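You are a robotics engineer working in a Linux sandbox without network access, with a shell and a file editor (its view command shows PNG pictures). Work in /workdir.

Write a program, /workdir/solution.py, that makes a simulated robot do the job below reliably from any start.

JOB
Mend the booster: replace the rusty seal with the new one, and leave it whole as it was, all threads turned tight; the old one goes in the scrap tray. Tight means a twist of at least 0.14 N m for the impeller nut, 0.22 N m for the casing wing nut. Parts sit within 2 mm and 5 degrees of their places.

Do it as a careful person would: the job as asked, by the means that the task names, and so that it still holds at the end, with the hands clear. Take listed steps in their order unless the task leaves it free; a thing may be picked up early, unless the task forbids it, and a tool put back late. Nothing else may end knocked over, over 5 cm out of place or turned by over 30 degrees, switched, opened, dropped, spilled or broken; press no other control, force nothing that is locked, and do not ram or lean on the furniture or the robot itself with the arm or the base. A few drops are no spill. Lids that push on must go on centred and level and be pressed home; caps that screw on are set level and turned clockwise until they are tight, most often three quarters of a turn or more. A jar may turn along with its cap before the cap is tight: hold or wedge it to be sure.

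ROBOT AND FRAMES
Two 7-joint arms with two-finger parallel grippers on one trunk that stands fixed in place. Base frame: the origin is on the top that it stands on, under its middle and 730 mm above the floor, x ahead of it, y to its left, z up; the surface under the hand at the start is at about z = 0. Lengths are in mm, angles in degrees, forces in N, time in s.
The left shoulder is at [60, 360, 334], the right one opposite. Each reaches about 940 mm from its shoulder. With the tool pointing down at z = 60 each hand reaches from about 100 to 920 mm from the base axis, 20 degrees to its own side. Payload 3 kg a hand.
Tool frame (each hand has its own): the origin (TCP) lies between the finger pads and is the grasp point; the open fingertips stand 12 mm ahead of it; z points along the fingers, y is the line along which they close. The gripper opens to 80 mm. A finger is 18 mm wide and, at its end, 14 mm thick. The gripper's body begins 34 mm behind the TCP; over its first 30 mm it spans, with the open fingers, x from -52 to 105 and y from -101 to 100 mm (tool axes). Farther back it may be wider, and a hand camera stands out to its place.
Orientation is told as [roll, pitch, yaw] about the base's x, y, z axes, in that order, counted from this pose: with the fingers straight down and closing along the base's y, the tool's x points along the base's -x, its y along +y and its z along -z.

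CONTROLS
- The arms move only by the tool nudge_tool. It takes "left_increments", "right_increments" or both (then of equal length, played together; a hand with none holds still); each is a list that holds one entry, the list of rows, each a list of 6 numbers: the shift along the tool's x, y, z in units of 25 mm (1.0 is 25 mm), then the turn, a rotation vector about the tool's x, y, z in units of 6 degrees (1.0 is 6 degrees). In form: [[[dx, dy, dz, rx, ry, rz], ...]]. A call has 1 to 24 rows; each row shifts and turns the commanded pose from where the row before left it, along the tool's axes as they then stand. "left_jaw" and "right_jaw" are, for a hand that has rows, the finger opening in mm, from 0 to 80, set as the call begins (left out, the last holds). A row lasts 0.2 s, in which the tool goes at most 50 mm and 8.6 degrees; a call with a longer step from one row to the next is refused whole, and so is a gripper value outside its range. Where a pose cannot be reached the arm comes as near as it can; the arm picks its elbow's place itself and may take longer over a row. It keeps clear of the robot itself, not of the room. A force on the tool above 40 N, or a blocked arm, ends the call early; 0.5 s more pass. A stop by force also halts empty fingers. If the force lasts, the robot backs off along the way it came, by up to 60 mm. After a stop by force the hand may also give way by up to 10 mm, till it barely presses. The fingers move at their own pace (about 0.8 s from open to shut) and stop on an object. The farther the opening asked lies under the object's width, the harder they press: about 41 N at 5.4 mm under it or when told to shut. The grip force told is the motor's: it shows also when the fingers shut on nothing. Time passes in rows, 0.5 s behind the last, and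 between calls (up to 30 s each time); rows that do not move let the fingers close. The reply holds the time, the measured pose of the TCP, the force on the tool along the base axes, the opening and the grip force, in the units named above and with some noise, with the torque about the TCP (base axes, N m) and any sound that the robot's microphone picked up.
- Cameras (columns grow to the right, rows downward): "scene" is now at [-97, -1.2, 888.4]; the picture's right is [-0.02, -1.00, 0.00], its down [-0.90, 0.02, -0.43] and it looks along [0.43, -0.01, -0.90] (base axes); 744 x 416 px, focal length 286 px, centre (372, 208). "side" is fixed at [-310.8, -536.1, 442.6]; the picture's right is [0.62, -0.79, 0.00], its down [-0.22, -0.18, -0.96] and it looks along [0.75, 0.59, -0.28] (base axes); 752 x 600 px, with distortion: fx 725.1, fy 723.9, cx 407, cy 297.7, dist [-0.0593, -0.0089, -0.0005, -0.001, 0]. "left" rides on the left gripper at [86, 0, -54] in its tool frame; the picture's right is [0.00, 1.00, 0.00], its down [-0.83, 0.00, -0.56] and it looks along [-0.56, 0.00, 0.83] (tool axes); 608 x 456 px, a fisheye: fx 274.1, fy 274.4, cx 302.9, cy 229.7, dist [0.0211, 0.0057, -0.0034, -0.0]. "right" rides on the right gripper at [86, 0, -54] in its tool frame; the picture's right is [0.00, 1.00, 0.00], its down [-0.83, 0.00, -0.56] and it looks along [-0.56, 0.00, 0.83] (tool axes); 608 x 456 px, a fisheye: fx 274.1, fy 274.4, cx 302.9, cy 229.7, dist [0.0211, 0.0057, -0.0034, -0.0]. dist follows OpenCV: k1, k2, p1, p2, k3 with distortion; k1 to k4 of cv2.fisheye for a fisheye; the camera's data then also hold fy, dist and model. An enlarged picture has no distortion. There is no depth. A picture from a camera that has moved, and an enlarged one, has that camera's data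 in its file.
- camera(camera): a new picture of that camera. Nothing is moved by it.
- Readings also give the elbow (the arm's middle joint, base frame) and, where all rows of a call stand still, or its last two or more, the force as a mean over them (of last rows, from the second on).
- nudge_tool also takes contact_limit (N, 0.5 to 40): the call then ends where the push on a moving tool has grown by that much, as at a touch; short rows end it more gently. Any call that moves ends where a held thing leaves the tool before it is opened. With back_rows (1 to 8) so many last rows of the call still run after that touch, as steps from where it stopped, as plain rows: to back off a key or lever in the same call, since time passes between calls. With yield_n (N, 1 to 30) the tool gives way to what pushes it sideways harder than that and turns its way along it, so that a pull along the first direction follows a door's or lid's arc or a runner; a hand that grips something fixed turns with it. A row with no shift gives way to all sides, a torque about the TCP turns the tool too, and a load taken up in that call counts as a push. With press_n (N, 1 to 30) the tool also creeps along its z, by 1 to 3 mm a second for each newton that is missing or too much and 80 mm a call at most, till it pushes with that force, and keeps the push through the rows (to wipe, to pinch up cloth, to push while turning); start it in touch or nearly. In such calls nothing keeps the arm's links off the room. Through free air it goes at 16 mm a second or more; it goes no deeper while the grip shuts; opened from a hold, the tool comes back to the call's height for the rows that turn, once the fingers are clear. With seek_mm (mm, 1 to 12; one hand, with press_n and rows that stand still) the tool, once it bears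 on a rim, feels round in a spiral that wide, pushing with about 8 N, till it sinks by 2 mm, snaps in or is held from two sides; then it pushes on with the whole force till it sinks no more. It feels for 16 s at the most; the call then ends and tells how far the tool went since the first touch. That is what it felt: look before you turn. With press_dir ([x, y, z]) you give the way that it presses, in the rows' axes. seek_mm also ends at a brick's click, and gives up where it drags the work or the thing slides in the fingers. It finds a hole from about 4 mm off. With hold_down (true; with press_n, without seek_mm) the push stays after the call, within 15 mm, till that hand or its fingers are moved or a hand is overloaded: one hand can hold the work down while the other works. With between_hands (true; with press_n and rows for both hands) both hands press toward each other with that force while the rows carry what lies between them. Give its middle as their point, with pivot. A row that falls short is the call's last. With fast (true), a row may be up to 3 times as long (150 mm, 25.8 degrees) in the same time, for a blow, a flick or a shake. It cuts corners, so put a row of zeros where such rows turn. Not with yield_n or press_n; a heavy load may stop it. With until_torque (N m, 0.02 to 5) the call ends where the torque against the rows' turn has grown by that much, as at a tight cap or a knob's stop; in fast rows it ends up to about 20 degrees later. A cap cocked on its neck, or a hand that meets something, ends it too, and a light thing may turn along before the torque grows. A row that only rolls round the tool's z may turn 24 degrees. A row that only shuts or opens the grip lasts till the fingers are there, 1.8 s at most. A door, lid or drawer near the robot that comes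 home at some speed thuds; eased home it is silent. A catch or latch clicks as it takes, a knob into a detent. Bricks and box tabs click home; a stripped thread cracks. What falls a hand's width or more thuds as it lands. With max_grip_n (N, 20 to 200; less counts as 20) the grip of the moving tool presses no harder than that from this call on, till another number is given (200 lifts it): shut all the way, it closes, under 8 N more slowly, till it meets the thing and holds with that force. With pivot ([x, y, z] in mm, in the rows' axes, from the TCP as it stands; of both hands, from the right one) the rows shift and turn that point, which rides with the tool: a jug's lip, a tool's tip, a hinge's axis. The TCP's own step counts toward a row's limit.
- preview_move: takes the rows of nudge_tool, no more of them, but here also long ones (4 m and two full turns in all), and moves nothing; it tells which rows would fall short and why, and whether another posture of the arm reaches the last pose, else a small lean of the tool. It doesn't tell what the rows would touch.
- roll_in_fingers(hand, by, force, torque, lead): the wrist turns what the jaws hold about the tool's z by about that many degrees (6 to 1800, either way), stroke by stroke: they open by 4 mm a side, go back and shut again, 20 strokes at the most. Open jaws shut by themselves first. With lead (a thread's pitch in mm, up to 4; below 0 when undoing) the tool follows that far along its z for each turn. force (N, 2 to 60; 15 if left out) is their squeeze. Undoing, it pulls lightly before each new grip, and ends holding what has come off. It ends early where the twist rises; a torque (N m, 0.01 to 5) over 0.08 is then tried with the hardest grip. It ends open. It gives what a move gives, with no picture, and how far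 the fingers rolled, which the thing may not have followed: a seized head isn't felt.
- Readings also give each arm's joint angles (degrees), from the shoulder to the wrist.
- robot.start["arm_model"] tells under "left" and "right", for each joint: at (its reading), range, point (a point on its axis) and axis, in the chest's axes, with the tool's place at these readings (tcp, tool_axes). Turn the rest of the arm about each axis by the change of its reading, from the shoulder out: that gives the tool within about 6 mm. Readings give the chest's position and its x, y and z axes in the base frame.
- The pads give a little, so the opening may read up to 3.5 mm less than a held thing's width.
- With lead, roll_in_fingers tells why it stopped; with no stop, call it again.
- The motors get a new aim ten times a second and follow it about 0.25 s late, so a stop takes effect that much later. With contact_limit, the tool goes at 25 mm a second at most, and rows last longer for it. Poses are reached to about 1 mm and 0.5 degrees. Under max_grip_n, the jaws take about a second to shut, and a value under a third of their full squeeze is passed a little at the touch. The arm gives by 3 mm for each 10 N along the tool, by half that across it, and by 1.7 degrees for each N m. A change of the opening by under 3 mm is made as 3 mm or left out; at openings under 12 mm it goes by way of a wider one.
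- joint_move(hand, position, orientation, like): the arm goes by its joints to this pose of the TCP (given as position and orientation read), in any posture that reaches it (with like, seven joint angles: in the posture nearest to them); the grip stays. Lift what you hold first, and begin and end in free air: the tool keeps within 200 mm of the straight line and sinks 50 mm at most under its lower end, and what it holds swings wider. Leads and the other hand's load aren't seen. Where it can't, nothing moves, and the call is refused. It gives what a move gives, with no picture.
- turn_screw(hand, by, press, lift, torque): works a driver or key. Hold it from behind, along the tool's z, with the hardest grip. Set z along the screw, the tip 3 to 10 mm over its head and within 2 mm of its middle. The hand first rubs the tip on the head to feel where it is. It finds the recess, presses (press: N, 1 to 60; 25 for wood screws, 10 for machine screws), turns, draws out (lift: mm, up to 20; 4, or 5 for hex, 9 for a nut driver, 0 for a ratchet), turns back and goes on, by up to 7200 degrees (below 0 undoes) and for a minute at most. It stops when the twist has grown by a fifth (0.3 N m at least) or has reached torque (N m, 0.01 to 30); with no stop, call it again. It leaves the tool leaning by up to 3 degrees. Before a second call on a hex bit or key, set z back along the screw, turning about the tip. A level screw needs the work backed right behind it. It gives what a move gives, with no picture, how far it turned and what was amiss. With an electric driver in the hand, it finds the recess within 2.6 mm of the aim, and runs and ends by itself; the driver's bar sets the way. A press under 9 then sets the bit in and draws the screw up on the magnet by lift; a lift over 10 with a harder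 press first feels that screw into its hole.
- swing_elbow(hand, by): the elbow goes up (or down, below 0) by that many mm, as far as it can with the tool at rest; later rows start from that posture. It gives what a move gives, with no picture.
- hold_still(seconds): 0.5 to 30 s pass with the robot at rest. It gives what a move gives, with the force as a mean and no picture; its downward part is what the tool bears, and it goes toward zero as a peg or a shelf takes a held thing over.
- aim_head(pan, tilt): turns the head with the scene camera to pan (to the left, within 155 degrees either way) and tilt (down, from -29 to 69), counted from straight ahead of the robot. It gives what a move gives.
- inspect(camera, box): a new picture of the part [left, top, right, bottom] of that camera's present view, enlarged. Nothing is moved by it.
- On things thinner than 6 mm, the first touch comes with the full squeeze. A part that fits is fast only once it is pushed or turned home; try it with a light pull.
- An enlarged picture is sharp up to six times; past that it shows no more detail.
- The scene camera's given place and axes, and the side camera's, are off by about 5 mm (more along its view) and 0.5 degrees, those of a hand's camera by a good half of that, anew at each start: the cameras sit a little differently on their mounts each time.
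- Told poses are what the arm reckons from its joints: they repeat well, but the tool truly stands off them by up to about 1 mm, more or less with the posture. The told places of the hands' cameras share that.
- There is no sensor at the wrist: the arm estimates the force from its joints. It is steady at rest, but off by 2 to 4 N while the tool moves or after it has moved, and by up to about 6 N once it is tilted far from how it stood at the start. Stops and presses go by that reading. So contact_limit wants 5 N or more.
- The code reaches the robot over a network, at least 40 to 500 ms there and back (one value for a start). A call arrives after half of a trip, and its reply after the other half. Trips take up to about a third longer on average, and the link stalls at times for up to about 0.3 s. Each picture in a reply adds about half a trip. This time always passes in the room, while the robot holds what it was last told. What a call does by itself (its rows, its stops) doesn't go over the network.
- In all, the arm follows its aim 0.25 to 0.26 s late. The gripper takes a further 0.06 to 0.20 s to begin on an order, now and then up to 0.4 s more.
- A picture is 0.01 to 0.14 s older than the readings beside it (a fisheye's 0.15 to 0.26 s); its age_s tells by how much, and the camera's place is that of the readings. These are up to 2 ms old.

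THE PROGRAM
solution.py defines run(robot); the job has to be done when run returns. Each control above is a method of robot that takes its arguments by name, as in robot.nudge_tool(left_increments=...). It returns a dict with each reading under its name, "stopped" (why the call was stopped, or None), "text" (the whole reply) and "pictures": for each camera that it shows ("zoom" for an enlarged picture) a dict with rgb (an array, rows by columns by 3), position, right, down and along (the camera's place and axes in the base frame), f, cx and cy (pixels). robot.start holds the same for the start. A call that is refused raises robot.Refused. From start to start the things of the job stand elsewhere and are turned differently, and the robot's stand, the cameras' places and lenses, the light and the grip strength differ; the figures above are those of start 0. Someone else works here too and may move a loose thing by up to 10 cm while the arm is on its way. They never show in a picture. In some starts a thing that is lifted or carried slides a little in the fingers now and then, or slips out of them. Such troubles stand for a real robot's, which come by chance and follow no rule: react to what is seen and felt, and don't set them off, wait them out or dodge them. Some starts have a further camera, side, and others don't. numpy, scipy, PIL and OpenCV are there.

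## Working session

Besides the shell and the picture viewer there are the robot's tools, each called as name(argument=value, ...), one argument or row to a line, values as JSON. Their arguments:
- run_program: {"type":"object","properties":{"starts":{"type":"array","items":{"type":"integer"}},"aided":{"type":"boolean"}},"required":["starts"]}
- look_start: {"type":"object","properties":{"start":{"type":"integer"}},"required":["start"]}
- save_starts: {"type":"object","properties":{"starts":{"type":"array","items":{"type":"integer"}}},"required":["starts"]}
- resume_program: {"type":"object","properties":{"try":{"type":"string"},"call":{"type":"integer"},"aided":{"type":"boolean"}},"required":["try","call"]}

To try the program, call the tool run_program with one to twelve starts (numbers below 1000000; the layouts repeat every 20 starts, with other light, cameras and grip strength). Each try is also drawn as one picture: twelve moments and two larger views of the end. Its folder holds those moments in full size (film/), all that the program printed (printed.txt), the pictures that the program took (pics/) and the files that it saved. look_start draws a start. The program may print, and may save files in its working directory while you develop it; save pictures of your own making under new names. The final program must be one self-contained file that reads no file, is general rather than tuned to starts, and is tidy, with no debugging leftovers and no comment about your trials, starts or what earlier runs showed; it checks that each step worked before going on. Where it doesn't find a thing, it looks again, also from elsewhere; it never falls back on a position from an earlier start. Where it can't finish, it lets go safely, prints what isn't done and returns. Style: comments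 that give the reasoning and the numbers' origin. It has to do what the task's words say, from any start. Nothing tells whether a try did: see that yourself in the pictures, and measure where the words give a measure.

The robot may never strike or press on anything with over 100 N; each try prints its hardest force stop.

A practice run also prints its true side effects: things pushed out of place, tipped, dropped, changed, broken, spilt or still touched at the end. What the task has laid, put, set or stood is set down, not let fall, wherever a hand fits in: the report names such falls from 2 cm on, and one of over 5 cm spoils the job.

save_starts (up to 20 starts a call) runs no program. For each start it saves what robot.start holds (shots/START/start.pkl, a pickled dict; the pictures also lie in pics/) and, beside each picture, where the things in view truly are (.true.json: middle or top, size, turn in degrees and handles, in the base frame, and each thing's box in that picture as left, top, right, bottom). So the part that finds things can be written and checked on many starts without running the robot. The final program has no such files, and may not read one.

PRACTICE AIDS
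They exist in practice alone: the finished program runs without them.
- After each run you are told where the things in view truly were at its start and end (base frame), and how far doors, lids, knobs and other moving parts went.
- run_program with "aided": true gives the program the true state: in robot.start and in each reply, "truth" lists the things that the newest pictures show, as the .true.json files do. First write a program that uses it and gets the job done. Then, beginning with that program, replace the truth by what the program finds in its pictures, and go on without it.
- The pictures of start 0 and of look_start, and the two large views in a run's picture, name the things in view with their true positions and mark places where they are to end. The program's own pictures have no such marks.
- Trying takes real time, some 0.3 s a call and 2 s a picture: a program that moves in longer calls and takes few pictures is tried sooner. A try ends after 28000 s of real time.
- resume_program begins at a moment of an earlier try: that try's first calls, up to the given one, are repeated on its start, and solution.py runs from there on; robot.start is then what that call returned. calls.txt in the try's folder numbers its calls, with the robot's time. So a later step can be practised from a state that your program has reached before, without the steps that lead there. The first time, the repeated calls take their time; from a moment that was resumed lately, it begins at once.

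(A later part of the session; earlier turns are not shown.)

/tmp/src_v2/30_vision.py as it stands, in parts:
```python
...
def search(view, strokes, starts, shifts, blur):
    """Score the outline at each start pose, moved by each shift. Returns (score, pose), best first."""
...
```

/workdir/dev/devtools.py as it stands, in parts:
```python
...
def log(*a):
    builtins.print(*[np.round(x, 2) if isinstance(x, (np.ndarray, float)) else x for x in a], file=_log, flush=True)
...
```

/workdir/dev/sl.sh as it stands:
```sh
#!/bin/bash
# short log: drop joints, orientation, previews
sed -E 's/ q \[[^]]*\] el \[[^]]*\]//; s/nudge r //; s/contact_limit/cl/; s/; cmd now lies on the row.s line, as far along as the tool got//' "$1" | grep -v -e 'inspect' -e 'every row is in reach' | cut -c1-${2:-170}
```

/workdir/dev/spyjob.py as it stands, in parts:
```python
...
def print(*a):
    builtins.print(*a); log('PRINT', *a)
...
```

run_program(
  starts=[221,223,224,229,235,238,226,227,220,232,234,236],
  aided=true,
)

```text
start 221: the program ran to its end; ended at 534 s after 289 calls; force stops 0; side effects: none; picture: runs/028_start221/film.png
truly, at the start (base frame, mm): new seal middle [380.0, -133.0, 8.0], turned 30.0 degrees; closed pump impeller middle [305.0, -10.0, 113.0], turned -90.0 degrees; blue booster casing middle [293.0, -10.0, 116.0], turned -90.0 degrees; impeller nut middle [305.0, -10.0, 125.0], turned -90.0 degrees; casing wing nut middle [305.0, 48.0, 137.0], turned -90.0 degrees; casing wing nut middle [305.0, -68.0, 137.0], turned -90.0 degrees; scrap tray top [285.0, -210.0, 4.0], turned -90.0 degrees; booster pump leaflet middle [581.0, 29.0, 133.0], turned -96.0 degrees; scrap tray middle [285.0, -210.0, 13.0], turned -90.0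 degrees
truly, at the end (base frame, mm): new seal middle [380.0, -133.0, 8.0], turned 30.0 degrees; white seal spacer middle [391.0, -405.0, 5.0], turned -140.0 degrees; closed pump impeller middle [164.0, -45.0, 6.0], turned -20.0 degrees; blue booster casing middle [534.0, -311.0, 34.0], turned -30.0 degrees; impeller nut middle [450.0, -389.0, 7.0], turned -110.0 degrees; casing wing nut middle [420.0, -255.0, 10.0], turned -137.0 degrees; casing wing nut middle [405.0, -329.0, 10.0], turned -167.0 degrees; rusty seal middle [284.0, -211.0, 12.0], turned -1.0 degrees; scrap tray top [285.0, -210.0, 4.0], turned -90.0 degrees; scrap tray middle [285.0, -210.0, 13.0], turned -90.0 degrees; booster pump leaflet middle [581.0, 29.0, 133.0], turned -96.0 degrees
Stopped: the hand has no room to take the new seal. Not done: put on the new seal, put on the spacer, put on the impeller, put on the impeller nut, put on the casing, put on the right wing nut, put on the left wing nut, tighten the right wing nut, tighten the left wing nut

start 223: the program ran to its end; ended at 320 s after 140 calls; force stops 0; side effects: none; picture: runs/028_start223/film.png
truly, at the start (base frame, mm): new seal middle [279.0, 171.0, 8.0], turned 50.0 degrees; blue booster casing middle [243.0, -10.0, 116.0], turned -90.0 degrees; impeller nut middle [255.0, -10.0, 125.0], turned -90.0 degrees; casing wing nut middle [255.0, 48.0, 137.0], turned -90.0 degrees; casing wing nut middle [255.0, -68.0, 137.0], turned -90.0 degrees; scrap tray top [235.0, -210.0, 4.0], turned -90.0 degrees; booster pump leaflet middle [495.0, 82.0, 133.0], turned -110.0 degrees; scrap tray middle [235.0, -210.0, 13.0], turned -90.0 degrees
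truly, at the end (base frame, mm): new seal middle [279.0, 171.0, 8.0], turned 50.0 degrees; blue booster casing middle [243.0, -10.0, 116.0], turned -90.0 degrees; casing wing nut middle [421.0, -254.0, 10.0], turned -149.0 degrees; casing wing nut middle [360.0, -210.0, 10.0], turned -83.0 degrees; scrap tray top [235.0, -210.0, 4.0], turned -90.0 degrees; scrap tray middle [235.0, -210.0, 13.0], turned -90.0 degrees; yellow pole coil middle [264.0, -614.0, 20.0], turned 0.0 degrees; cream cooling fan middle [375.0, -635.0, 10.0], turned -90.0 degrees; red pole coil middle [196.0, -614.0, 20.0], turned -5.0 degrees; yellow pole coil middle [264.0, -676.0, 20.0], turned 5.0 degrees
Trying again: the hand finds no free way.
Trying again: the hand finds no free way.
Trying again: the hand finds no free way.
Trying again: the hand finds no free way.
Trying again: the hand finds no free way.
Stopped: the hand finds no free way. Not done: take off the casing, take off the impeller nut, take off the impeller, take off the spacer, scrap the rusty seal, put on the new seal, put on the spacer, put on the impeller, put on the impeller nut, put on the casing, put on the right wing nut, put on the left wing nut, tighten the right wing nut, tighten the left wing nut

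start 224: the program ran to its end; ended at 1347 s after 997 calls; force stops 0; side effects: none; picture: runs/028_start224/film.png
truly, at the start (base frame, mm): new seal middle [143.0, 265.0, 8.0], turned 28.0 degrees; blue booster casing middle [293.0, 40.0, 116.0], turned -90.0 degrees; impeller nut middle [305.0, 40.0, 125.0], turned -90.0 degrees; casing wing nut middle [305.0, 98.0, 137.0], turned -90.0 degrees; casing wing nut middle [305.0, -18.0, 137.0], turned -90.0 degrees; scrap tray top [285.0, -160.0, 4.0], turned -90.0 degrees; booster pump leaflet middle [545.0, 5.0, 133.0], turned -95.0 degrees; scrap tray middle [285.0, -160.0, 13.0], turned -90.0 degrees
truly, at the end (base frame, mm): new seal middle [305.0, 40.0, 90.0], turned -3.0 degrees; closed pump impeller middle [305.0, 40.0, 113.0], turned -93.0 degrees; blue booster casing middle [294.0, 40.0, 116.0], turned -90.0 degrees; impeller nut middle [305.0, 40.0, 125.0], turned 90.0 degrees; casing wing nut middle [305.0, 98.0, 137.0], turned 9.0 degrees; casing wing nut middle [305.0, -18.0, 137.0], turned -121.0 degrees; rusty seal middle [296.0, -161.0, 12.0], turned -150.0 degrees; scrap tray top [285.0, -160.0, 4.0], turned -90.0 degrees; booster pump leaflet middle [545.0, 5.0, 133.0], turned -95.0 degrees; scrap tray middle [285.0, -160.0, 13.0], turned -90.0 degrees
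Trying again: the casing has slid in the fingers.
Trying again: the right wing nut binds before it is down.
The booster is mended.

start 229: the program ran to its end; ended at 1483 s after 721 calls; force stops 0; side effects: none; picture: runs/028_start229/film.png
truly, at the start (base frame, mm): new seal middle [253.0, 170.0, 8.0], turned -162.0 degrees; closed pump impeller middle [255.0, 40.0, 113.0], turned -90.0 degrees; blue booster casing middle [244.0, 40.0, 116.0], turned -90.0 degrees; impeller nut middle [255.0, 40.0, 125.0], turned -90.0 degrees; casing wing nut middle [255.0, 98.0, 137.0], turned -90.0 degrees; casing wing nut middle [255.0, -18.0, 137.0], turned -90.0 degrees; scrap tray top [253.0, -102.0, 4.0], turned 93.0 degrees; booster pump leaflet middle [546.0, -22.0, 133.0], turned -89.0 degrees; scrap tray middle [253.0, -102.0, 13.0], turned 93.0 degrees
truly, at the end (base frame, mm): new seal middle [255.0, 40.0, 90.0], turned -74.0 degrees; closed pump impeller middle [255.0, 40.0, 113.0], turned -95.0 degrees; blue booster casing middle [244.0, 40.0, 116.0], turned -90.0 degrees; impeller nut middle [255.0, 40.0, 125.0], turned 90.0 degrees; casing wing nut middle [255.0, 98.0, 137.0], turned 80.0 degrees; casing wing nut middle [255.0, -18.0, 137.0], turned -42.0 degrees; rusty seal middle [253.0, -102.0, 12.0], turned -86.0 degrees; scrap tray top [253.0, -102.0, 4.0], turned 93.0 degrees; scrap tray middle [253.0, -102.0, 13.0], turned 93.0 degrees; booster pump leaflet middle [546.0, -22.0, 133.0], turned -89.0 degrees
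The booster is mended.

start 235: the program ran to its end; ended at 1192 s after 694 calls; force stops 0; side effects: none; picture: runs/028_start235/film.png
truly, at the start (base frame, mm): new seal middle [82.0, 62.0, 8.0], turned 88.0 degrees; blue booster casing middle [293.0, 40.0, 116.0], turned -90.0 degrees; casing wing nut middle [305.0, 98.0, 137.0], turned -90.0 degrees; casing wing nut middle [305.0, -18.0, 137.0], turned -90.0 degrees; scrap tray top [271.0, -99.0, 4.0], turned -144.0 degrees; booster pump leaflet middle [488.0, 70.0, 133.0], turned -92.0 degrees
truly, at the end (base frame, mm): new seal middle [305.0, 40.0, 90.0], turned 12.0 degrees; blue booster casing middle [294.0, 40.0, 116.0], turned -90.0 degrees; casing wing nut middle [420.0, -254.0, 10.0], turned -139.0 degrees; casing wing nut middle [305.0, -18.0, 137.0], turned 28.0 degrees; rusty seal middle [271.0, -101.0, 12.0], turned -85.0 degrees; scrap tray top [271.0, -99.0, 4.0], turned -144.0 degrees; scrap tray middle [271.0, -99.0, 13.0], turned -144.0 degrees; booster pump leaflet middle [488.0, 70.0, 133.0], turned -92.0 degrees
Trying again: the right wing nut binds before it is down.
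Stopped: the hand has no room to take the left wing nut. Not done: put on the left wing nut, tighten the right wing nut, tighten the left wing nut

start 238: the program ran to its end; ended at 462 s after 219 calls; force stops 0; side effects: none; picture: runs/028_start238/film.png
truly, at the start (base frame, mm): new seal middle [103.0, 55.0, 8.0], turned 4.0 degrees; blue booster casing middle [243.0, -10.0, 116.0], turned -90.0 degrees; casing wing nut middle [255.0, 48.0, 137.0], turned -90.0 degrees; casing wing nut middle [255.0, -68.0, 137.0], turned -90.0 degrees; scrap tray top [235.0, -210.0, 4.0], turned -90.0 degrees; booster pump leaflet middle [538.0, -27.0, 133.0], turned -82.0 degrees
truly, at the end (base frame, mm): new seal middle [103.0, 55.0, 8.0], turned 4.0 degrees; closed pump impeller middle [255.0, -10.0, 113.0], turned -90.0 degrees; blue booster casing middle [411.0, -367.0, 34.0], turned -50.0 degrees; impeller nut middle [315.0, 150.0, 7.0], turned -130.0 degrees; casing wing nut middle [390.0, -240.0, 10.0], turned 172.0 degrees; casing wing nut middle [361.0, -165.0, 10.0], turned -158.0 degrees; scrap tray top [235.0, -210.0, 4.0], turned -90.0 degrees; cream cooling fan middle [375.0, -635.0, 10.0], turned -90.0 degrees; yellow pole coil middle [264.0, -614.0, 20.0], turned 0.0 degrees; yellow pole coil middle [264.0, -676.0, 20.0], turned 5.0 degrees; red pole coil middle [196.0, -614.0, 20.0], turned -5.0 degrees; red pole coil middle [196.0, -676.0, 20.0], turned 0.0 degrees; yellow pole coil middle [264.0, -738.0, 20.0], turned -5.0 degrees; upper motor shield middle [385.0, -775.0, 13.0], turned -10.0 degrees; red pole coil middle [196.0, -738.0, 20.0], turned 5.0 degrees; scrap tray middle [235.0, -210.0, 13.0], turned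 -90.0 degrees
Trying again: the hand finds no free way.
Trying again: the hand finds no free way.
Trying again: the hand finds no free way.
Trying again: the hand finds no free way.
Trying again: the hand finds no free way.
Stopped: the hand finds no free way. Not done: take off the impeller, take off the spacer, scrap the rusty seal, put on the new seal, put on the spacer, put on the impeller, put on the impeller nut, put on the casing, put on the right wing nut, put on the left wing nut, tighten the right wing nut, tighten the left wing nut

start 226: the program ran to its end; ended at 1267 s after 712 calls; force stops 0; side effects: none; picture: runs/028_start226/film.png
truly, at the start (base frame, mm): new seal middle [276.0, 75.0, 8.0], turned 51.0 degrees; blue booster casing middle [293.0, -60.0, 116.0], turned -90.0 degrees; impeller nut middle [305.0, -60.0, 125.0], turned -90.0 degrees; casing wing nut middle [305.0, -2.0, 137.0], turned -90.0 degrees; casing wing nut middle [305.0, -118.0, 137.0], turned -90.0 degrees; scrap tray top [188.0, -80.0, 4.0], turned 82.0 degrees; booster pump leaflet middle [596.0, 4.0, 133.0], turned -90.0 degrees
truly, at the end (base frame, mm): new seal middle [305.0, -60.0, 90.0], turned -115.0 degrees; closed pump impeller middle [305.0, -60.0, 113.0], turned -92.0 degrees; blue booster casing middle [293.0, -60.0, 116.0], turned -90.0 degrees; impeller nut middle [305.0, -60.0, 125.0], turned 83.0 degrees; casing wing nut middle [305.0, -2.0, 137.0], turned -53.0 degrees; casing wing nut middle [305.0, -118.0, 137.0], turned 138.0 degrees; rusty seal middle [188.0, -80.0, 12.0], turned -144.0 degrees; scrap tray top [188.0, -80.0, 4.0], turned 82.0 degrees; scrap tray middle [188.0, -80.0, 13.0], turned 82.0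 degrees; booster pump leaflet middle [596.0, 4.0, 133.0], turned -90.0 degrees
The booster is mended.

start 227: the program ran to its end; ended at 465 s after 430 calls; force stops 0; side effects: none; picture: runs/028_start227/film.png
truly, at the start (base frame, mm): new seal middle [116.0, 212.0, 8.0], turned -98.0 degrees; blue booster casing middle [193.0, 90.0, 116.0], turned -90.0 degrees; impeller nut middle [205.0, 90.0, 125.0], turned -90.0 degrees; casing wing nut middle [205.0, 148.0, 137.0], turned -90.0 degrees; casing wing nut middle [205.0, 32.0, 137.0], turned -90.0 degrees; scrap tray top [208.0, -55.0, 4.0], turned -126.0 degrees; booster pump leaflet middle [483.0, -28.0, 133.0], turned -93.0 degrees
truly, at the end (base frame, mm): new seal middle [116.0, 212.0, 8.0], turned -98.0 degrees; closed pump impeller middle [205.0, 90.0, 113.0], turned -90.0 degrees; blue booster casing middle [287.0, 244.0, 34.0], turned 10.0 degrees; impeller nut middle [205.0, 90.0, 125.0], turned -90.0 degrees; casing wing nut middle [301.0, -119.0, 10.0], turned 152.0 degrees; casing wing nut middle [404.0, -330.0, 10.0], turned -105.0 degrees; scrap tray top [208.0, -55.0, 4.0], turned -126.0 degrees; booster pump leaflet middle [483.0, -28.0, 133.0], turned -93.0 degrees
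Stopped: there is no free place for the impeller nut. Not done: take off the impeller nut, take off the impeller, take off the spacer, scrap the rusty seal, put on the new seal, put on the spacer, put on the impeller, put on the impeller nut, put on the casing, put on the right wing nut, put on the left wing nut, tighten the right wing nut, tighten the left wing nut

start 220: the program ran to its end; ended at 345 s after 155 calls; force stops 0; side effects: none; picture: runs/028_start220/film.png
truly, at the start (base frame, mm): new seal middle [329.0, 146.0, 8.0], turned -34.0 degrees; closed pump impeller middle [305.0, 40.0, 113.0], turned -90.0 degrees; blue booster casing middle [293.0, 40.0, 116.0], turned -90.0 degrees; impeller nut middle [305.0, 40.0, 125.0], turned -90.0 degrees; casing wing nut middle [305.0, 98.0, 137.0], turned -90.0 degrees; casing wing nut middle [305.0, -18.0, 137.0], turned -90.0 degrees; scrap tray top [281.0, -105.0, 4.0], turned 35.0 degrees; booster pump leaflet middle [537.0, 45.0, 133.0], turned -99.0 degrees
truly, at the end (base frame, mm): new seal middle [329.0, 146.0, 8.0], turned -34.0 degrees; closed pump impeller middle [305.0, 40.0, 113.0], turned -90.0 degrees; blue booster casing middle [293.0, 40.0, 116.0], turned -90.0 degrees; impeller nut middle [305.0, 40.0, 125.0], turned -90.0 degrees; casing wing nut middle [420.0, -255.0, 10.0], turned -125.0 degrees; casing wing nut middle [359.0, -210.0, 10.0], turned -159.0 degrees; scrap tray top [281.0, -105.0, 4.0], turned 35.0 degrees; booster pump leaflet middle [537.0, 45.0, 133.0], turned -99.0 degrees; scrap tray middle [281.0, -105.0, 13.0], turned 35.0 degrees
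Trying again: the hand finds no free way.
Trying again: the hand finds no free way.
Trying again: the hand finds no free way.
Trying again: the hand finds no free way.
Trying again: the hand finds no free way.
Stopped: the hand finds no free way. Not done: take off the casing, take off the impeller nut, take off the impeller, take off the spacer, scrap the rusty seal, put on the new seal, put on the spacer, put on the impeller, put on the impeller nut, put on the casing, put on the right wing nut, put on the left wing nut, tighten the right wing nut, tighten the left wing nut
Not set aside: the hand finds no free way.

start 232: the program ran to its end; ended at 541 s after 251 calls; force stops 0; side effects: none; picture: runs/028_start232/film.png
truly, at the start (base frame, mm): new seal middle [105.0, 128.0, 8.0], turned -45.0 degrees; blue booster casing middle [243.0, 90.0, 116.0], turned -90.0 degrees; impeller nut middle [255.0, 90.0, 125.0], turned -90.0 degrees; casing wing nut middle [255.0, 148.0, 137.0], turned -90.0 degrees; casing wing nut middle [255.0, 32.0, 137.0], turned -90.0 degrees; scrap tray top [238.0, -51.0, 4.0], turned 12.0 degrees; booster pump leaflet middle [465.0, -4.0, 133.0], turned -84.0 degrees; scrap tray middle [238.0, -51.0, 13.0], turned 12.0 degrees
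truly, at the end (base frame, mm): new seal middle [105.0, 128.0, 8.0], turned -45.0 degrees; closed pump impeller middle [255.0, 90.0, 113.0], turned -90.0 degrees; blue booster casing middle [277.0, 260.0, 34.0], turned 30.0 degrees; impeller nut middle [482.0, -316.0, 7.0], turned -70.0 degrees; casing wing nut middle [316.0, -150.0, 10.0], turned 151.0 degrees; casing wing nut middle [407.0, -301.0, 10.0], turned -108.0 degrees; rusty seal middle [255.0, 90.0, 90.0], turned -90.0 degrees; scrap tray top [238.0, -51.0, 4.0], turned 12.0 degrees; booster pump leaflet middle [465.0, -4.0, 133.0], turned -84.0 degrees; cream cooling fan middle [375.0, -535.0, 10.0], turned -90.0 degrees; yellow pole coil middle [264.0, -514.0, 20.0], turned 0.0 degrees
Stopped: there is no free place for the impeller. Not done: take off the impeller, take off the spacer, scrap the rusty seal, put on the new seal, put on the spacer, put on the impeller, put on the impeller nut, put on the casing, put on the right wing nut, put on the left wing nut, tighten the right wing nut, tighten the left wing nut

start 234: the program ran to its end; ended at 541 s after 282 calls; force stops 0; side effects: none; picture: runs/028_start234/film.png
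truly, at the start (base frame, mm): new seal middle [428.0, 175.0, 8.0], turned -164.0 degrees; blue booster casing middle [293.0, 90.0, 116.0], turned -90.0 degrees; impeller nut middle [305.0, 90.0, 125.0], turned -90.0 degrees; casing wing nut middle [305.0, 148.0, 137.0], turned -90.0 degrees; casing wing nut middle [305.0, 32.0, 137.0], turned -90.0 degrees; scrap tray top [324.0, -66.0, 4.0], turned -126.0 degrees; booster pump leaflet middle [596.0, 168.0, 133.0], turned -97.0 degrees
truly, at the end (base frame, mm): new seal middle [428.0, 175.0, 8.0], turned -164.0 degrees; white seal spacer middle [225.0, -15.0, 5.0], turned -140.0 degrees; closed pump impeller middle [479.0, -315.0, 6.0], turned -100.0 degrees; blue booster casing middle [534.0, -205.0, 34.0], turned -30.0 degrees; impeller nut middle [392.0, -314.0, 7.0], turned -89.0 degrees; casing wing nut middle [420.0, -254.0, 10.0], turned -141.0 degrees; casing wing nut middle [405.0, -180.0, 10.0], turned -116.0 degrees; rusty seal middle [324.0, -66.0, 12.0], turned -81.0 degrees; scrap tray top [324.0, -66.0, 4.0], turned -126.0 degrees; booster pump leaflet middle [596.0, 168.0, 133.0], turned -97.0 degrees; scrap tray middle [324.0, -66.0, 13.0], turned -126.0 degrees
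Stopped: the hand has no room to take the new seal. Not done: put on the new seal, put on the spacer, put on the impeller, put on the impeller nut, put on the casing, put on the right wing nut, put on the left wing nut, tighten the right wing nut, tighten the left wing nut

start 236: the program ran to its end; ended at 1289 s after 745 calls; force stops 0; side effects: none; picture: runs/028_start236/film.png
truly, at the start (base frame, mm): new seal middle [313.0, 282.0, 8.0], turned 51.0 degrees; closed pump impeller middle [305.0, 140.0, 113.0], turned -90.0 degrees; blue booster casing middle [294.0, 140.0, 116.0], turned -90.0 degrees; impeller nut middle [305.0, 140.0, 125.0], turned -90.0 degrees; casing wing nut middle [305.0, 198.0, 137.0], turned -90.0 degrees; casing wing nut middle [305.0, 82.0, 137.0], turned -90.0 degrees; scrap tray top [273.0, 2.0, 4.0], turned -11.0 degrees; booster pump leaflet middle [552.0, 156.0, 133.0], turned -75.0 degrees; scrap tray middle [273.0, 2.0, 13.0], turned -11.0 degrees
truly, at the end (base frame, mm): new seal middle [305.0, 140.0, 90.0], turned 80.0 degrees; closed pump impeller middle [305.0, 140.0, 113.0], turned -93.0 degrees; blue booster casing middle [294.0, 140.0, 116.0], turned -90.0 degrees; impeller nut middle [305.0, 140.0, 125.0], turned 97.0 degrees; casing wing nut middle [305.0, 198.0, 137.0], turned 89.0 degrees; casing wing nut middle [305.0, 82.0, 137.0], turned -70.0 degrees; rusty seal middle [275.0, 2.0, 12.0], turned -86.0 degrees; scrap tray top [273.0, 2.0, 4.0], turned -11.0 degrees; booster pump leaflet middle [552.0, 156.0, 133.0], turned -75.0 degrees; scrap tray middle [273.0, 2.0, 13.0], turned -11.0 degrees
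Trying again: the impeller slipped out of the fingers.
Trying again: the casing slipped out of the fingers.
Trying again: the casing slipped out of the fingers.
The booster is mended.
```

```bash
cd /workdir
dev/sl.sh runs/028_start236/log.txt 200 | grep -B9 -A7 "PRINT Trying" | cut -c1-190
```

```text
FIT fit15 impeller [390.16 -44.54   0.    29.98   0.     0.  ] share 0.89 guess [0.1 0.9 0.  0.  0.  0. ] true [390. -45.   0.  30.   0.   0.]
  #346 t633 7 jaw=74.0 [390.9, -43.9, 64.6] [-0.3, -0.3, 119.8] F [0.0, -0.2, 0.3] Mz 0.14 op 74.1 g 0.0  
FIT fit4 impeller [390.16 -44.96   0.    29.98   0.     0.  ] share 0.92 guess [-0.  -0.4  0.   0.   0.   0. ] true [390. -45.   0.  30.   0.   0.]
  #348 t635 5  [390.6, -44.9, 27.6] [-0.3, -0.3, 119.8] F [-0.8, -0.2, 0.9] Mz 0.1 op 74.1 g 0.1  
  #349 t636 2  [390.6, -44.9, 27.7] [-0.3, -0.3, 119.8] F [-0.9, -0.6, 0.5] Mz 0.09 op 74.1 g 0.1  
  #350 t637 2  [389.7, -44.7, 26.7] [-0.3, -0.3, 119.8] F [-0.4, -0.1, 1.0] Mz 0.07 op 74.1 g 0.0  
  #351 t639 5 cl=8 [390.6, -45.0, 14.8] [-0.3, -0.3, 119.8] F [-0.1, -0.3, 1.4] Mz 0.11 op 74.1 g 0.0  
  #352 t641 1 jaw=0.0 [390.6, -45.0, 14.8] [-0.2, -0.3, 119.8] F [0.0, -0.3, 1.3] Mz 0.12 op 57.4 g 28.7  
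  #353 t642 6  [390.1, -45.4, 145.0] [-0.2, -0.2, 119.8] F [0.5, -0.9, 0.9] Mz -0.09 op 0.0 g 22.3  4: the held thing left the tool; cmd is now the measured one 
PRINT Trying again: the impeller slipped out of the fingers.
  #355 t643 2  [389.8, -45.7, 215.1] [-0.2, -0.2, 119.8] F [-1.4, -0.2, 0.2] Mz 0.05 op 0.0 g 22.7  
  #357 t645 2  [390.0, -45.8, 215.1] [-0.2, -0.2, 119.8] F [-1.1, -0.5, 0.0] Mz 0.03 op 0.0 g 22.9  
FIT fit15 impeller [391.22 -44.86   0.     0.     0.     0.  ] share 0.90 guess [1.1 0.5 0.  0.  0.  0. ] true [391. -45.   0.  30.   0.   0.]
  #361 t647 6 jaw=74.0 [391.6, -44.8, 64.5] [0.1, 0.0, 119.8] F [0.7, -0.3, 1.0] Mz 0.13 op 73.9 g 0.0  
FIT fit4 impeller [391.35 -45.35   0.     0.     0.     0.  ] share 0.93 guess [ 0.1 -0.5  0.   0.   0.   0. ] true [391. -45.   0.  30.   0.   0.]
  #363 t649 5  [391.1, -45.6, 27.4] [0.1, 0.0, 119.8] F [0.0, -0.6, 1.1] Mz 0.1 op 73.9 g 0.0  
  #364 t651 5 cl=8 [391.6, -45.3, 14.6] [0.1, 0.0, 119.9] F [-0.7, 0.9, 1.0] Mz 0.03 op 73.9 g 0.1  
--
FIT fit15 casing [ 540.12 -194.39    0.     79.85    0.      0.  ] share 0.83 guess [ 0.2  0.3  0.  -0.1  0.   0. ] true [ 539.96 -194.87    0.     80.      0.      0.  ]
  #457 t819 11 jaw=54.0 [540.3, -194.0, 111.1] [0.1, -0.1, 80.1] F [-1.4, -0.2, 0.6] Mz 0.04 op 54.1 g 0.1  
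FIT fit4 casing [ 540.3  -194.57    0.     80.      0.      0.  ] share 0.84 guess [ 0.2 -0.2  0.   0.1  0.   0. ] true [ 539.96 -194.87    0.     80.      0.      0.  ]
  #459 t821 4  [539.9, -194.2, 87.7] [0.1, -0.1, 80.1] F [-0.8, -0.3, 1.2] Mz 0.07 op 54.1 g 0.0  
  #460 t822 2  [540.8, -194.3, 87.6] [0.1, -0.1, 80.1] F [-1.3, 0.4, 1.2] Mz 0.1 op 54.1 g 0.0  
  #461 t823 2  [540.2, -194.3, 87.3] [0.1, -0.1, 80.1] F [-1.5, 0.2, 1.4] Mz 0.02 op 54.1 g 0.1  
  #462 t826 9 cl=8 [540.4, -194.5, 62.3] [0.1, -0.1, 80.1] F [-0.2, -0.4, 0.8] Mz 0.06 op 54.1 g 0.1  
  #463 t827 1 jaw=0.0 [540.2, -194.6, 61.9] [0.0, -0.1, 80.1] F [-0.7, -0.5, 0.8] Mz 0.08 op 37.8 g 29.2  
  #464 t829 4  [539.9, -195.1, 214.8] [0.1, -0.1, 80.1] F [-0.6, 0.1, -0.5] Mz 0.06 op 0.0 g 22.9  4: the held thing left the tool; cmd is now the measured one heard: thud
PRINT Trying again: the casing slipped out of the fingers.
  #467 t832 8  [539.8, -195.0, 215.1] [0.1, -0.1, 120.1] F [-0.9, 0.2, 0.9] Mz 0.04 op 0.0 g 22.3  
FIT fit15 casing [ 537.72 -181.78    0.    -24.58    0.      0.  ] share 0.15 guess [ -2.2  13.3   0.  -24.6   0.    0. ] true [ 611.96 -161.1     0.     52.      0.      0.  ]
  #471 t836 2  [539.8, -194.9, 215.1] [0.1, -0.1, 120.0] F [-1.0, 0.2, 0.9] Mz 0.06 op 0.0 g 23.1  
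FIT fit110 casing [ 612.51 -160.52    0.     51.59    0.      0.  ] share 0.81 guess [72.6 34.6  0.  51.6  0.   0. ] true [ 611.96 -161.1     0.     52.      0.      0.  ]
FIT fit5 casing [ 612.33 -160.45    0.     51.7     0.      0.  ] share 0.82 guess [-0.2  0.1  0.   0.1  0.   0. ] true [ 611.96 -161.1     0.     52.      0.      0.  ]
  #478 t854 2  [539.8, -194.9, 215.1] [0.1, -0.1, 120.0] F [-0.9, 0.1, 1.0] Mz 0.06 op 0.0 g 22.7  
BARE [ 540. -195.    0.] False
--
  #503 t870 24  [285.6, 314.9, 214.8] [0.1, -0.1, -120.1] F [-0.4, 0.3, 0.2] Mz 0.04 op 0.0 g 23.0  
BARE [285. 315.   0.] True
  #506 t876 24 jaw=54.0 [538.5, -152.2, 215.5] [-0.2, -21.2, 73.5] F [-0.8, -0.4, 0.4] Mz -0.04 op 54.4 g 0.1  
  #507 t879 7 jaw=54.0 [599.5, -175.9, 111.9] [0.0, -23.8, 51.8] F [-1.3, -0.1, -0.5] Mz -0.01 op 54.4 g 0.1  
FIT fit4 casing [ 611.86 -161.25    0.     51.99    0.      0.  ] share 0.74 guess [-0.5 -0.8  0.   0.3  0.   0. ] true [ 611.96 -161.1     0.     52.      0.      0.  ]
  #509 t880 4  [605.4, -169.6, 88.8] [0.0, -23.8, 51.8] F [-0.3, -0.6, 0.1] Mz 0.1 op 54.4 g 0.1  
  #510 t883 9 cl=8 [611.8, -161.6, 66.1] [0.0, -23.8, 51.8] F [0.1, -0.1, 0.2] Mz 0.09 op 54.4 g 0.0  
  #511 t884 1 jaw=0.0 [611.7, -161.5, 66.2] [0.0, -23.8, 51.8] F [0.3, 0.1, 0.4] Mz 0.09 op 37.8 g 28.8  
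  #512 t886 5  [575.2, -207.5, 197.0] [-0.1, -24.0, 52.2] F [-1.2, -0.3, -0.2] Mz -0.03 op 0.0 g 22.6  5: the held thing left the tool; cmd is now the measured one 
PRINT Trying again: the casing slipped out of the fingers.
  #514 t887 1  [569.9, -213.3, 214.6] [-0.1, -24.0, 52.3] F [-0.2, -0.3, -1.2] Mz 0.07 op 0.0 g 22.9  
  #516 t890 11  [575.5, -207.5, 215.3] [0.2, 0.1, 120.1] F [-0.9, -0.6, 0.9] Mz 0.03 op 0.0 g 23.2  
FIT fit15 casing [ 579.75 -193.99    0.     27.36    0.      0.  ] share 0.26 guess [ 4.6 13.5  0.  27.4  0.   0. ] true [ 597.96 -179.1     0.     52.      0.      0.  ]
  #520 t894 2  [575.4, -207.5, 215.2] [0.2, 0.1, 120.0] F [-1.1, -0.7, 0.8] Mz 0.05 op 0.0 g 22.5  
FIT fit110 casing [ 598.69 -178.38    0.     51.48    0.      0.  ] share 0.79 guess [23.5 29.1  0.  51.5  0.   0. ] true [ 597.96 -179.1     0.     52.      0.      0.  ]
FIT fit5 casing [ 598.46 -178.32    0.     51.56    0.      0.  ] share 0.86 guess [-0.2  0.1  0.   0.1  0.   0. ] true [ 597.96 -179.1     0.     52.      0.      0.  ]
  #525 t915 14 jaw=54.0 [597.8, -178.3, 111.5] [-0.1, 0.0, 51.6] F [0.1, -1.6, 0.0] Mz 0.02 op 53.4 g 0.0  
```

```bash
cd /workdir && for s in 223 238 220; do echo == $s; grep -v inspect runs/028_start$s/log.txt | grep -m1 -B7 -A3 "PRINT Trying" | sed -E 's/right hand would fall short: row [0-9, ]+//' | cut -c1-230; done
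```

```text
== 223
  #133 preview every row is in reach
  #134 preview every row is in reach
  #135 t314 nudge r 5  [358.7, -210.8, 215.6] [0.0, 0.0, 100.0] F [-1.2, -0.4, -0.4] Mz -0.06 op 38.8 g 0.1 q [2, -30, 28, 165, 20, 44, -88] el [-37, -326, 644]  
  #136 t315 swing r 0 hand=right by=200 [359.2, -210.6, 215.5] [0.0, 0.0, 100.1] F [-1.0, -1.2, -0.7] Mz 0.02 op 38.8 g 0.0 q [10, -29, 19, 165, 13, 43, -83] el [-26, -348, 649]  right hand out of reach, approached as far as the a
  #137 preview every row is in reach
  #138 t318 nudge r 6  [389.2, -375.3, 215.4] [0.1, -0.2, 119.8] F [0.0, 0.2, 0.5] Mz 0.05 op 38.8 g 0.0 q [0, -28, -3, 166, -2, 42, -121] el [-17, -363, 651]  
BARE [ 390. -375.    0.] True
PRINT Trying again: the hand finds no free way.
PRINT Trying again: the hand finds no free way.
PRINT Trying again: the hand finds no free way.
PRINT Trying again: the hand finds no free way.
== 238
  #211 preview every row is in reach
  #212 preview every row is in reach
  #213 t454 nudge r 5  [313.7, 149.4, 215.1] [0.2, -0.5, 19.6] F [-0.5, 0.3, 0.0] Mz -0.05 op 30.6 g 0.1 q [39, 13, 25, 122, -8, 46, 49] el [149, -242, 626]  
  #214 preview every row is in reach
  #215 t458 nudge r 18  [391.2, -479.7, 214.4] [0.3, 0.0, 120.1] F [0.1, -0.5, 0.0] Mz -0.18 op 30.6 g 0.1 q [12, -28, -35, 161, -22, 44, -123] el [-15, -424, 646]  
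BARE [ 390. -480.    0.] True
  #217 t459 swing r 0 hand=right by=200 [391.7, -479.6, 214.6] [0.3, 0.1, 120.0] F [0.1, 0.2, 0.8] Mz 0.01 op 30.6 g 0.1 q [4, -26, -26, 162, -16, 43, -128] el [-7, -400, 651]  right hand out of reach, approached as far as the arm
PRINT Trying again: the hand finds no free way.
  #218 t461 swing r 0 hand=right by=200 [391.7, -479.7, 214.7] [0.3, 0.1, 120.0] F [0.5, 0.6, 0.7] Mz -0.06 op 30.6 g 0.0 q [-13, -24, -7, 162, -5, 42, -136] el [8, -358, 656]  right hand out of reach, approached as far as the arm
PRINT Trying again: the hand finds no free way.
PRINT Trying again: the hand finds no free way.
== 220
  #140 t319 nudge r 3  [305.3, 41.0, 169.7] [0.0, -0.2, -0.1] F [-0.9, 0.8, 1.3] Mz 0.07 op 53.8 g 0.1 q [20, 3, 38, 143, -4, 34, 61] el [120, -284, 646]  
  #141 t320 nudge r 2  [305.3, 41.0, 169.6] [0.0, -0.2, -0.1] F [-0.9, 0.8, 1.1] Mz 0.07 op 53.8 g 0.1 q [20, 3, 38, 143, -4, 34, 61] el [120, -284, 646]  
  #142 t322 nudge r 2  [304.6, 40.0, 169.5] [0.0, -0.2, -0.1] F [-0.7, 0.7, 0.1] Mz 0.02 op 53.8 g 0.0 q [20, 3, 38, 143, -4, 34, 61] el [119, -284, 646]  
  #143 t324 nudge r 9 contact_limit=8 [305.0, 39.9, 144.1] [0.0, -0.2, -0.1] F [-0.9, 0.9, 1.4] Mz 0.08 op 53.8 g 0.1 q [21, 8, 36, 143, -9, 31, 65] el [142, -276, 639]  
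  #144 t326 nudge r 1 jaw=0.0 [305.0, 39.9, 144.3] [0.0, -0.2, -0.1] F [-1.2, 0.0, 2.1] Mz 0.11 op 37.9 g 38.9 q [21, 7, 36, 143, -9, 31, 65] el [142, -276, 639]  
  #145 t330 nudge r 14  [304.6, 40.0, 200.1] [0.0, -0.2, -0.1] F [-0.5, 0.3, -2.8] Mz 0.03 op 37.9 g 38.6 q [21, -2, 38, 142, 2, 39, 58] el [92, -293, 652]  
  #146 t330 nudge r 1  [304.4, 39.4, 215.0] [-0.1, -0.2, -0.1] F [-1.4, 0.0, -3.9] Mz -0.06 op 37.9 g 39.1 q [21, -4, 38, 142, 4, 42, 56] el [80, -298, 654]  
PRINT Trying again: the hand finds no free way.
  #147 t331 nudge r 1  [304.2, 40.1, 215.5] [0.0, -0.2, -0.1] F [-0.7, 0.4, -2.9] Mz -0.04 op 37.9 g 38.1 q [21, -4, 38, 142, 4, 42, 56] el [81, -298, 654]  
PRINT Trying again: the hand finds no free way.
  #148 t332 nudge r 1  [304.2, 40.1, 215.5] [0.0, -0.2, -0.1] F [-0.7, 0.3, -2.8] Mz -0.04 op 37.9 g 39.3 q [21, -4, 38, 142, 4, 42, 56] el [81, -298, 654]  
```

```bash
cd /workdir && grep -h "^BARE" runs/028_*/log.txt | awk '{print $NF}' | sort | uniq -c; grep "^BARE.*False" runs/028_*/log.txt; for s in 227 232 221 234 235; do echo == $s; tac runs/028_start$s/log.txt | sed '/^STEP/q' | tac | grep preview | sed -E 's/#[0-9]+//; s/right hand would fall short: row [0-9, ]+//; s/\(row [0-9]+: //; s/; short by.*//' | sort | uniq -c | sort -rn | head -4; done; for s in 224 235; do echo == $s; dev/sl.sh runs/028_start$s/log.txt 150 | grep -B12 -A3 "binds" ; done
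```

```text
      6 False
     65 True
runs/028_start229/log.txt:BARE [255. 195.   0.] False
runs/028_start236/log.txt:BARE [ 540. -195.    0.] False
runs/028_start236/log.txt:BARE [ 555. -240.    0.] False
runs/028_start236/log.txt:BARE [ 585. -180.    0.] False
runs/028_start236/log.txt:BARE [ 600. -225.    0.] False
runs/028_start236/log.txt:BARE [ 630. -180.    0.] False
== 227
    237    preview the arm would meet the other arm
== 232
     36    preview the arm would meet the other arm
== 221
      2    preview every row is in reach
== 234
      2    preview every row is in reach
== 235
      2    preview every row is in reach
== 224
  #764 t938 11 jaw=0.0 [304.7, -17.9, 147.4] [0.0, 0.0, 9.5] F [-1.7, -4.4, 1.3] Mz 0.05 op 14.8 g 38.8  
  #765 t940 3  [304.7, -18.0, 147.4] [0.0, 0.1, 9.7] F [-0.5, -3.2, -6.8] Mz 0.05 op 14.8 g 39.2  
  #766 t943 14 jaw=39.0 [305.4, -17.8, 147.3] [-0.3, 0.1, -170.8] F [0.9, -0.6, -0.1] Mz 0.2 op 38.7 g 0.1  
  #767 t947 13 until_torque=0.7 jaw=0.0 [305.1, -18.0, 146.6] [0.0, -0.4, 8.8] F [2.0, -1.3, 2.5] Mz 0.12 op 14.8 g 39.5  
  #768 t950 14 jaw=39.0 [305.1, -17.5, 146.0] [-0.2, 0.0, -170.8] F [1.0, -0.6, 0.4] Mz 0.12 op 38.7 g 0.2  
  #769 t954 13 until_torque=0.7 jaw=0.0 [305.2, -18.0, 145.5] [0.2, -0.3, 9.1] F [0.8, -1.4, -0.8] Mz 0.1 op 14.8 g 39.3  
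  #770 t957 14 jaw=39.0 [305.2, -17.8, 145.5] [-0.2, 0.0, -171.0] F [1.5, -0.4, 0.2] Mz 0.09 op 38.7 g 0.0  
  #771 t961 13 until_torque=0.7 jaw=0.0 [305.1, -18.0, 145.0] [0.1, -0.3, 9.2] F [1.2, 0.0, 0.9] Mz 0.27 op 14.8 g 39.5  
  #772 t962 1 jaw=39.0 [305.1, -18.0, 144.9] [0.1, -0.3, 9.2] F [1.6, -0.3, 0.9] Mz 0.29 op 38.7 g 0.1  
  #773 t963 2  [304.8, -18.0, 175.1] [0.1, -0.3, 9.2] F [0.5, -0.9, -0.8] Mz 0.04 op 38.7 g 0.0  
  #774 t966 12 jaw=39.0 [305.1, -18.0, 177.9] [0.1, 0.0, 89.8] F [1.5, -0.3, -0.5] Mz 0.06 op 38.7 g 0.0  
FIT pump right wing nut [304.86 -17.61 130.65  10.87   0.     0.  ] share 0.81 guess [-0.1  0.3  3.7 11.   0.   0. ] true [305. -18. 131.  11.   0.   
PRINT Trying again: the right wing nut binds before it is down.
  #776 t967 2 jaw=39.0 [305.1, -18.0, 177.9] [0.1, 0.0, 89.7] F [1.5, -0.3, -0.5] Mz 0.06 op 38.7 g 0.1  
FIT pump right wing nut [304.86 -17.68 130.62  10.96   0.     0.  ] share 0.82 guess [-0.1  0.2  3.6 11.1  0.   0. ] true [305. -18. 131.  11.   0.   
  #778 t968 2 jaw=39.0 [305.1, -18.0, 177.9] [0.1, 0.0, 89.7] F [1.4, -0.3, -0.5] Mz 0.08 op 38.7 g 0.1  
== 235
  #592 t958 14 jaw=39.0 [305.7, -18.0, 146.3] [0.1, -0.2, -170.6] F [1.7, 0.3, -1.0] Mz 0.07 op 38.4 g 0.0  
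  #593 t961 13 until_torque=0.7 jaw=0.0 [304.6, -18.0, 145.6] [-0.1, 0.3, 9.3] F [-0.7, -0.6, -1.6] Mz 0.06 op 14.7 g 43.5  
  #594 t965 14 jaw=39.0 [305.8, -17.9, 145.7] [0.2, 0.0, -170.6] F [1.9, 0.4, -1.4] Mz 0.08 op 38.7 g 0.0  
  #595 t968 13 until_torque=0.7 jaw=0.0 [304.5, -18.2, 145.1] [-0.3, 0.3, 9.3] F [-3.3, -0.6, -0.6] Mz 0.1 op 14.7 g 42.9  
  #596 t972 14 jaw=39.0 [306.0, -17.5, 145.2] [0.1, -0.2, -170.7] F [3.1, 1.2, -0.1] Mz 0.15 op 38.7 g 0.0  
  #597 t975 13 until_torque=0.7 jaw=0.0 [304.1, -18.0, 145.0] [-0.4, 0.4, 9.0] F [-4.9, -4.4, 0.0] Mz 0.1 op 14.7 g 43.5  
  #598 t979 14 jaw=39.0 [305.5, -17.5, 144.3] [0.1, 0.0, -170.5] F [3.2, 0.4, -1.3] Mz 0.09 op 38.7 g 0.1  
  #599 t983 13 until_torque=0.7 jaw=0.0 [304.7, -18.1, 144.0] [-0.2, 0.4, 9.2] F [-2.0, 0.1, 0.2] Mz 0.23 op 14.7 g 42.9  
  #600 t984 1 jaw=39.0 [305.9, -18.2, 143.8] [-0.2, 0.4, 9.2] F [2.6, 0.5, -2.9] Mz 0.02 op 38.7 g 0.1  
  #601 t985 2  [305.8, -17.6, 174.3] [-0.2, 0.3, 9.2] F [2.4, 1.4, -4.1] Mz -0.03 op 38.7 g 0.0  
  #602 t988 12 jaw=39.0 [306.2, -18.0, 178.4] [-0.3, -0.2, 91.0] F [3.1, -1.2, -2.0] Mz 0.01 op 38.7 g 0.1  
FIT pump right wing nut [304.83 -17.74 129.68  22.78   0.     0.  ] share 0.84 guess [-0.9  0.1  2.7 22.2  0.   0. ] true [305. -18. 130.  23.   0.   
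PRINT Trying again: the right wing nut binds before it is down.
  #604 t989 2 jaw=39.0 [306.1, -18.0, 178.3] [-0.3, -0.2, 90.9] F [3.2, -1.1, -2.1] Mz 0.01 op 38.7 g 0.0  
FIT pump right wing nut [304.96 -17.78 129.62  23.07   0.     0.  ] share 0.83 guess [-0.8  0.   2.6 22.5  0.   0. ] true [305. -18. 130.  23.   0.   
  #606 t991 2 jaw=39.0 [306.1, -18.0, 178.3] [-0.3, -0.2, 90.9] F [3.0, -1.2, -2.1] Mz 0.01 op 38.7 g 0.1  
```

```bash
cd /workdir && cat > dev/tw.py <<'E'
import re,sys,glob,numpy as np
free={'hex':[],'wing':[]}
for d in sorted(sum([glob.glob('/workdir/runs/'+p) for p in sys.argv[1:]],[])):
    step=None;seq=[]
    def flush():
        if seq and step:
            k='hex' if 'impeller nut' in step else 'wing'
            free[k]+= [m for n,m,o,y,g in seq[:-1] if n>=9]
            tail=[(m,o) for n,m,o,y,g in seq if n<9]
            print(d[-8:],step[:24].ljust(24),'g%.0f'%seq[-1][4],'fast',sum(n>=9 for n,*_ in seq),'slow',len(tail),' '.join('%.2f'%m for m,o in [(s[1],s[2]) for s in seq][-7:]),'| op',' '.join('%.1f'%s[2] for s in seq[-3:]))
    for l in open(d+'/log.txt'):
        if l.startswith('STEP') or l.startswith('PRINT'):
            flush();seq=[]
            if l.startswith('STEP'): step=' '.join(l.split()[1:-1])
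        m=re.search(r'nudge r (\d+) until_torque.*?\] \[[^,]*,[^,]*, ([-\d.]+)\] F .* Mz ([-\d.]+) op ([\d.]+) g ([\d.]+)',l)
        if m: seq.append((int(m[1]),float(m[3]),float(m[4]),float(m[2]),float(m[5])))
    flush()
for k,v in free.items(): print(k,len(v),np.mean(v).round(3),np.std(v).round(3),np.sort(v)[-5:])
E
python3 dev/tw.py '025_*' '028_*'
```

```text
start133 install impeller nut     g31 fast 10 slow 22 -0.07 0.16 0.16 -0.01 0.12 0.18 0.42 | op 18.3 18.3 18.3
start133 install right wing nut   g32 fast 10 slow 6 0.16 0.00 0.10 -0.02 -0.02 0.02 0.23 | op 14.8 14.8 14.8
start133 install left wing nut    g32 fast 10 slow 34 0.12 -0.04 0.02 0.16 0.29 0.31 0.49 | op 14.8 14.8 14.8
start133 tighten right wing nut   g32 fast 0 slow 21 0.16 0.27 0.10 0.20 0.12 0.28 0.47 | op 14.8 14.8 15.2
start133 tighten left wing nut    g31 fast 0 slow 4 0.29 0.21 0.20 0.57 | op 14.4 14.4 15.2
_start42 install impeller nut     g32 fast 10 slow 25 -0.07 0.02 -0.11 -0.12 0.08 0.16 0.18 | op 18.5 18.7 19.7
_start42 install right wing nut   g32 fast 10 slow 39 -0.02 -0.06 0.02 0.04 0.13 0.20 0.22 | op 14.7 14.7 14.7
_start42 install left wing nut    g32 fast 10 slow 29 0.10 0.23 0.10 0.07 0.17 0.30 0.58 | op 14.7 15.1 15.5
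_start42 tighten right wing nut   g32 fast 0 slow 4 0.01 0.07 0.09 0.44 | op 14.7 14.5 14.7
_start42 tighten left wing nut    g32 fast 0 slow 5 0.08 -0.06 -0.03 0.42 0.58 | op 14.5 14.9 15.5
start224 install impeller nut     g38 fast 10 slow 24 0.20 0.15 0.11 0.22 0.29 0.27 0.59 | op 18.5 18.5 18.5
start224 install right wing nut   g40 fast 3 slow 0 0.12 0.10 0.27 | op 14.8 14.8 14.8
start224 install right wing nut   g38 fast 10 slow 10 0.07 0.06 0.20 0.06 0.09 0.17 0.28 | op 14.8 14.8 14.8
start224 install left wing nut    g39 fast 10 slow 35 0.26 0.20 0.22 0.31 0.15 0.36 0.48 | op 14.8 14.8 14.8
start224 tighten right wing nut   g39 fast 0 slow 18 0.11 0.28 0.03 0.30 0.25 0.20 0.46 | op 14.6 14.6 14.8
start224 tighten left wing nut    g39 fast 0 slow 4 0.06 0.15 0.26 0.59 | op 14.6 14.3 14.8
start226 install impeller nut     g36 fast 10 slow 24 -0.10 -0.06 -0.07 -0.08 0.08 0.14 0.43 | op 18.4 18.4 18.4
start226 install right wing nut   g36 fast 8 slow 0 0.05 0.13 -0.01 0.10 -0.06 -0.03 0.25 | op 14.6 14.8 14.6
start226 install left wing nut    g36 fast 10 slow 41 0.27 0.20 0.20 0.26 0.20 0.32 0.53 | op 14.8 14.8 14.8
start226 tighten right wing nut   g36 fast 0 slow 55 0.24 0.30 0.27 0.32 0.09 0.21 0.53 | op 14.6 14.6 14.6
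start226 tighten left wing nut    g36 fast 0 slow 5 0.15 0.13 0.09 0.32 0.63 | op 14.4 14.8 15.2
start229 install impeller nut     g41 fast 10 slow 26 0.04 0.10 -0.04 0.20 0.12 0.23 0.12 | op 18.3 18.7 19.9
start229 install right wing nut   g41 fast 10 slow 41 0.01 0.21 0.15 0.18 0.13 0.15 0.25 | op 14.4 14.4 14.4
start229 install left wing nut    g40 fast 10 slow 22 0.16 0.29 0.38 0.20 0.26 0.24 0.44 | op 14.8 14.8 14.8
start229 tighten right wing nut   g41 fast 0 slow 5 0.11 0.20 -0.10 0.40 0.62 | op 14.4 14.8 14.8
start229 tighten left wing nut    g42 fast 0 slow 9 0.05 0.29 0.26 0.08 0.16 0.36 0.66 | op 14.8 14.8 15.2
start235 install impeller nut     g43 fast 10 slow 25 -0.02 0.04 0.03 0.20 0.30 0.32 0.48 | op 18.2 18.2 18.9
start235 install right wing nut   g43 fast 5 slow 0 0.01 0.06 0.10 0.10 0.23 | op 14.7 14.7 14.7
start235 install right wing nut   g44 fast 10 slow 4 0.16 0.13 0.11 0.04 0.20 0.13 0.27 | op 14.7 14.7 14.7
start236 install impeller nut     g29 fast 10 slow 25 0.02 0.11 -0.01 0.16 0.16 0.32 0.10 | op 18.6 19.0 20.0
start236 install right wing nut   g29 fast 10 slow 45 0.17 0.02 0.14 0.17 0.21 0.16 0.29 | op 14.9 14.9 15.0
start236 install left wing nut    g29 fast 10 slow 23 0.38 0.28 0.31 0.43 0.29 0.27 0.47 | op 14.9 14.9 15.0
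start236 tighten right wing nut   g29 fast 0 slow 4 0.21 0.10 0.12 0.46 | op 14.7 14.6 14.9
start236 tighten left wing nut    g29 fast 0 slow 6 0.13 0.19 0.16 0.34 0.42 0.59 | op 14.7 14.9 14.9
hex 70 0.008 0.101 [0.15 0.16 0.18 0.19 0.21]
wing 133 0.051 0.087 [0.19 0.2  0.21 0.21 0.23]
```

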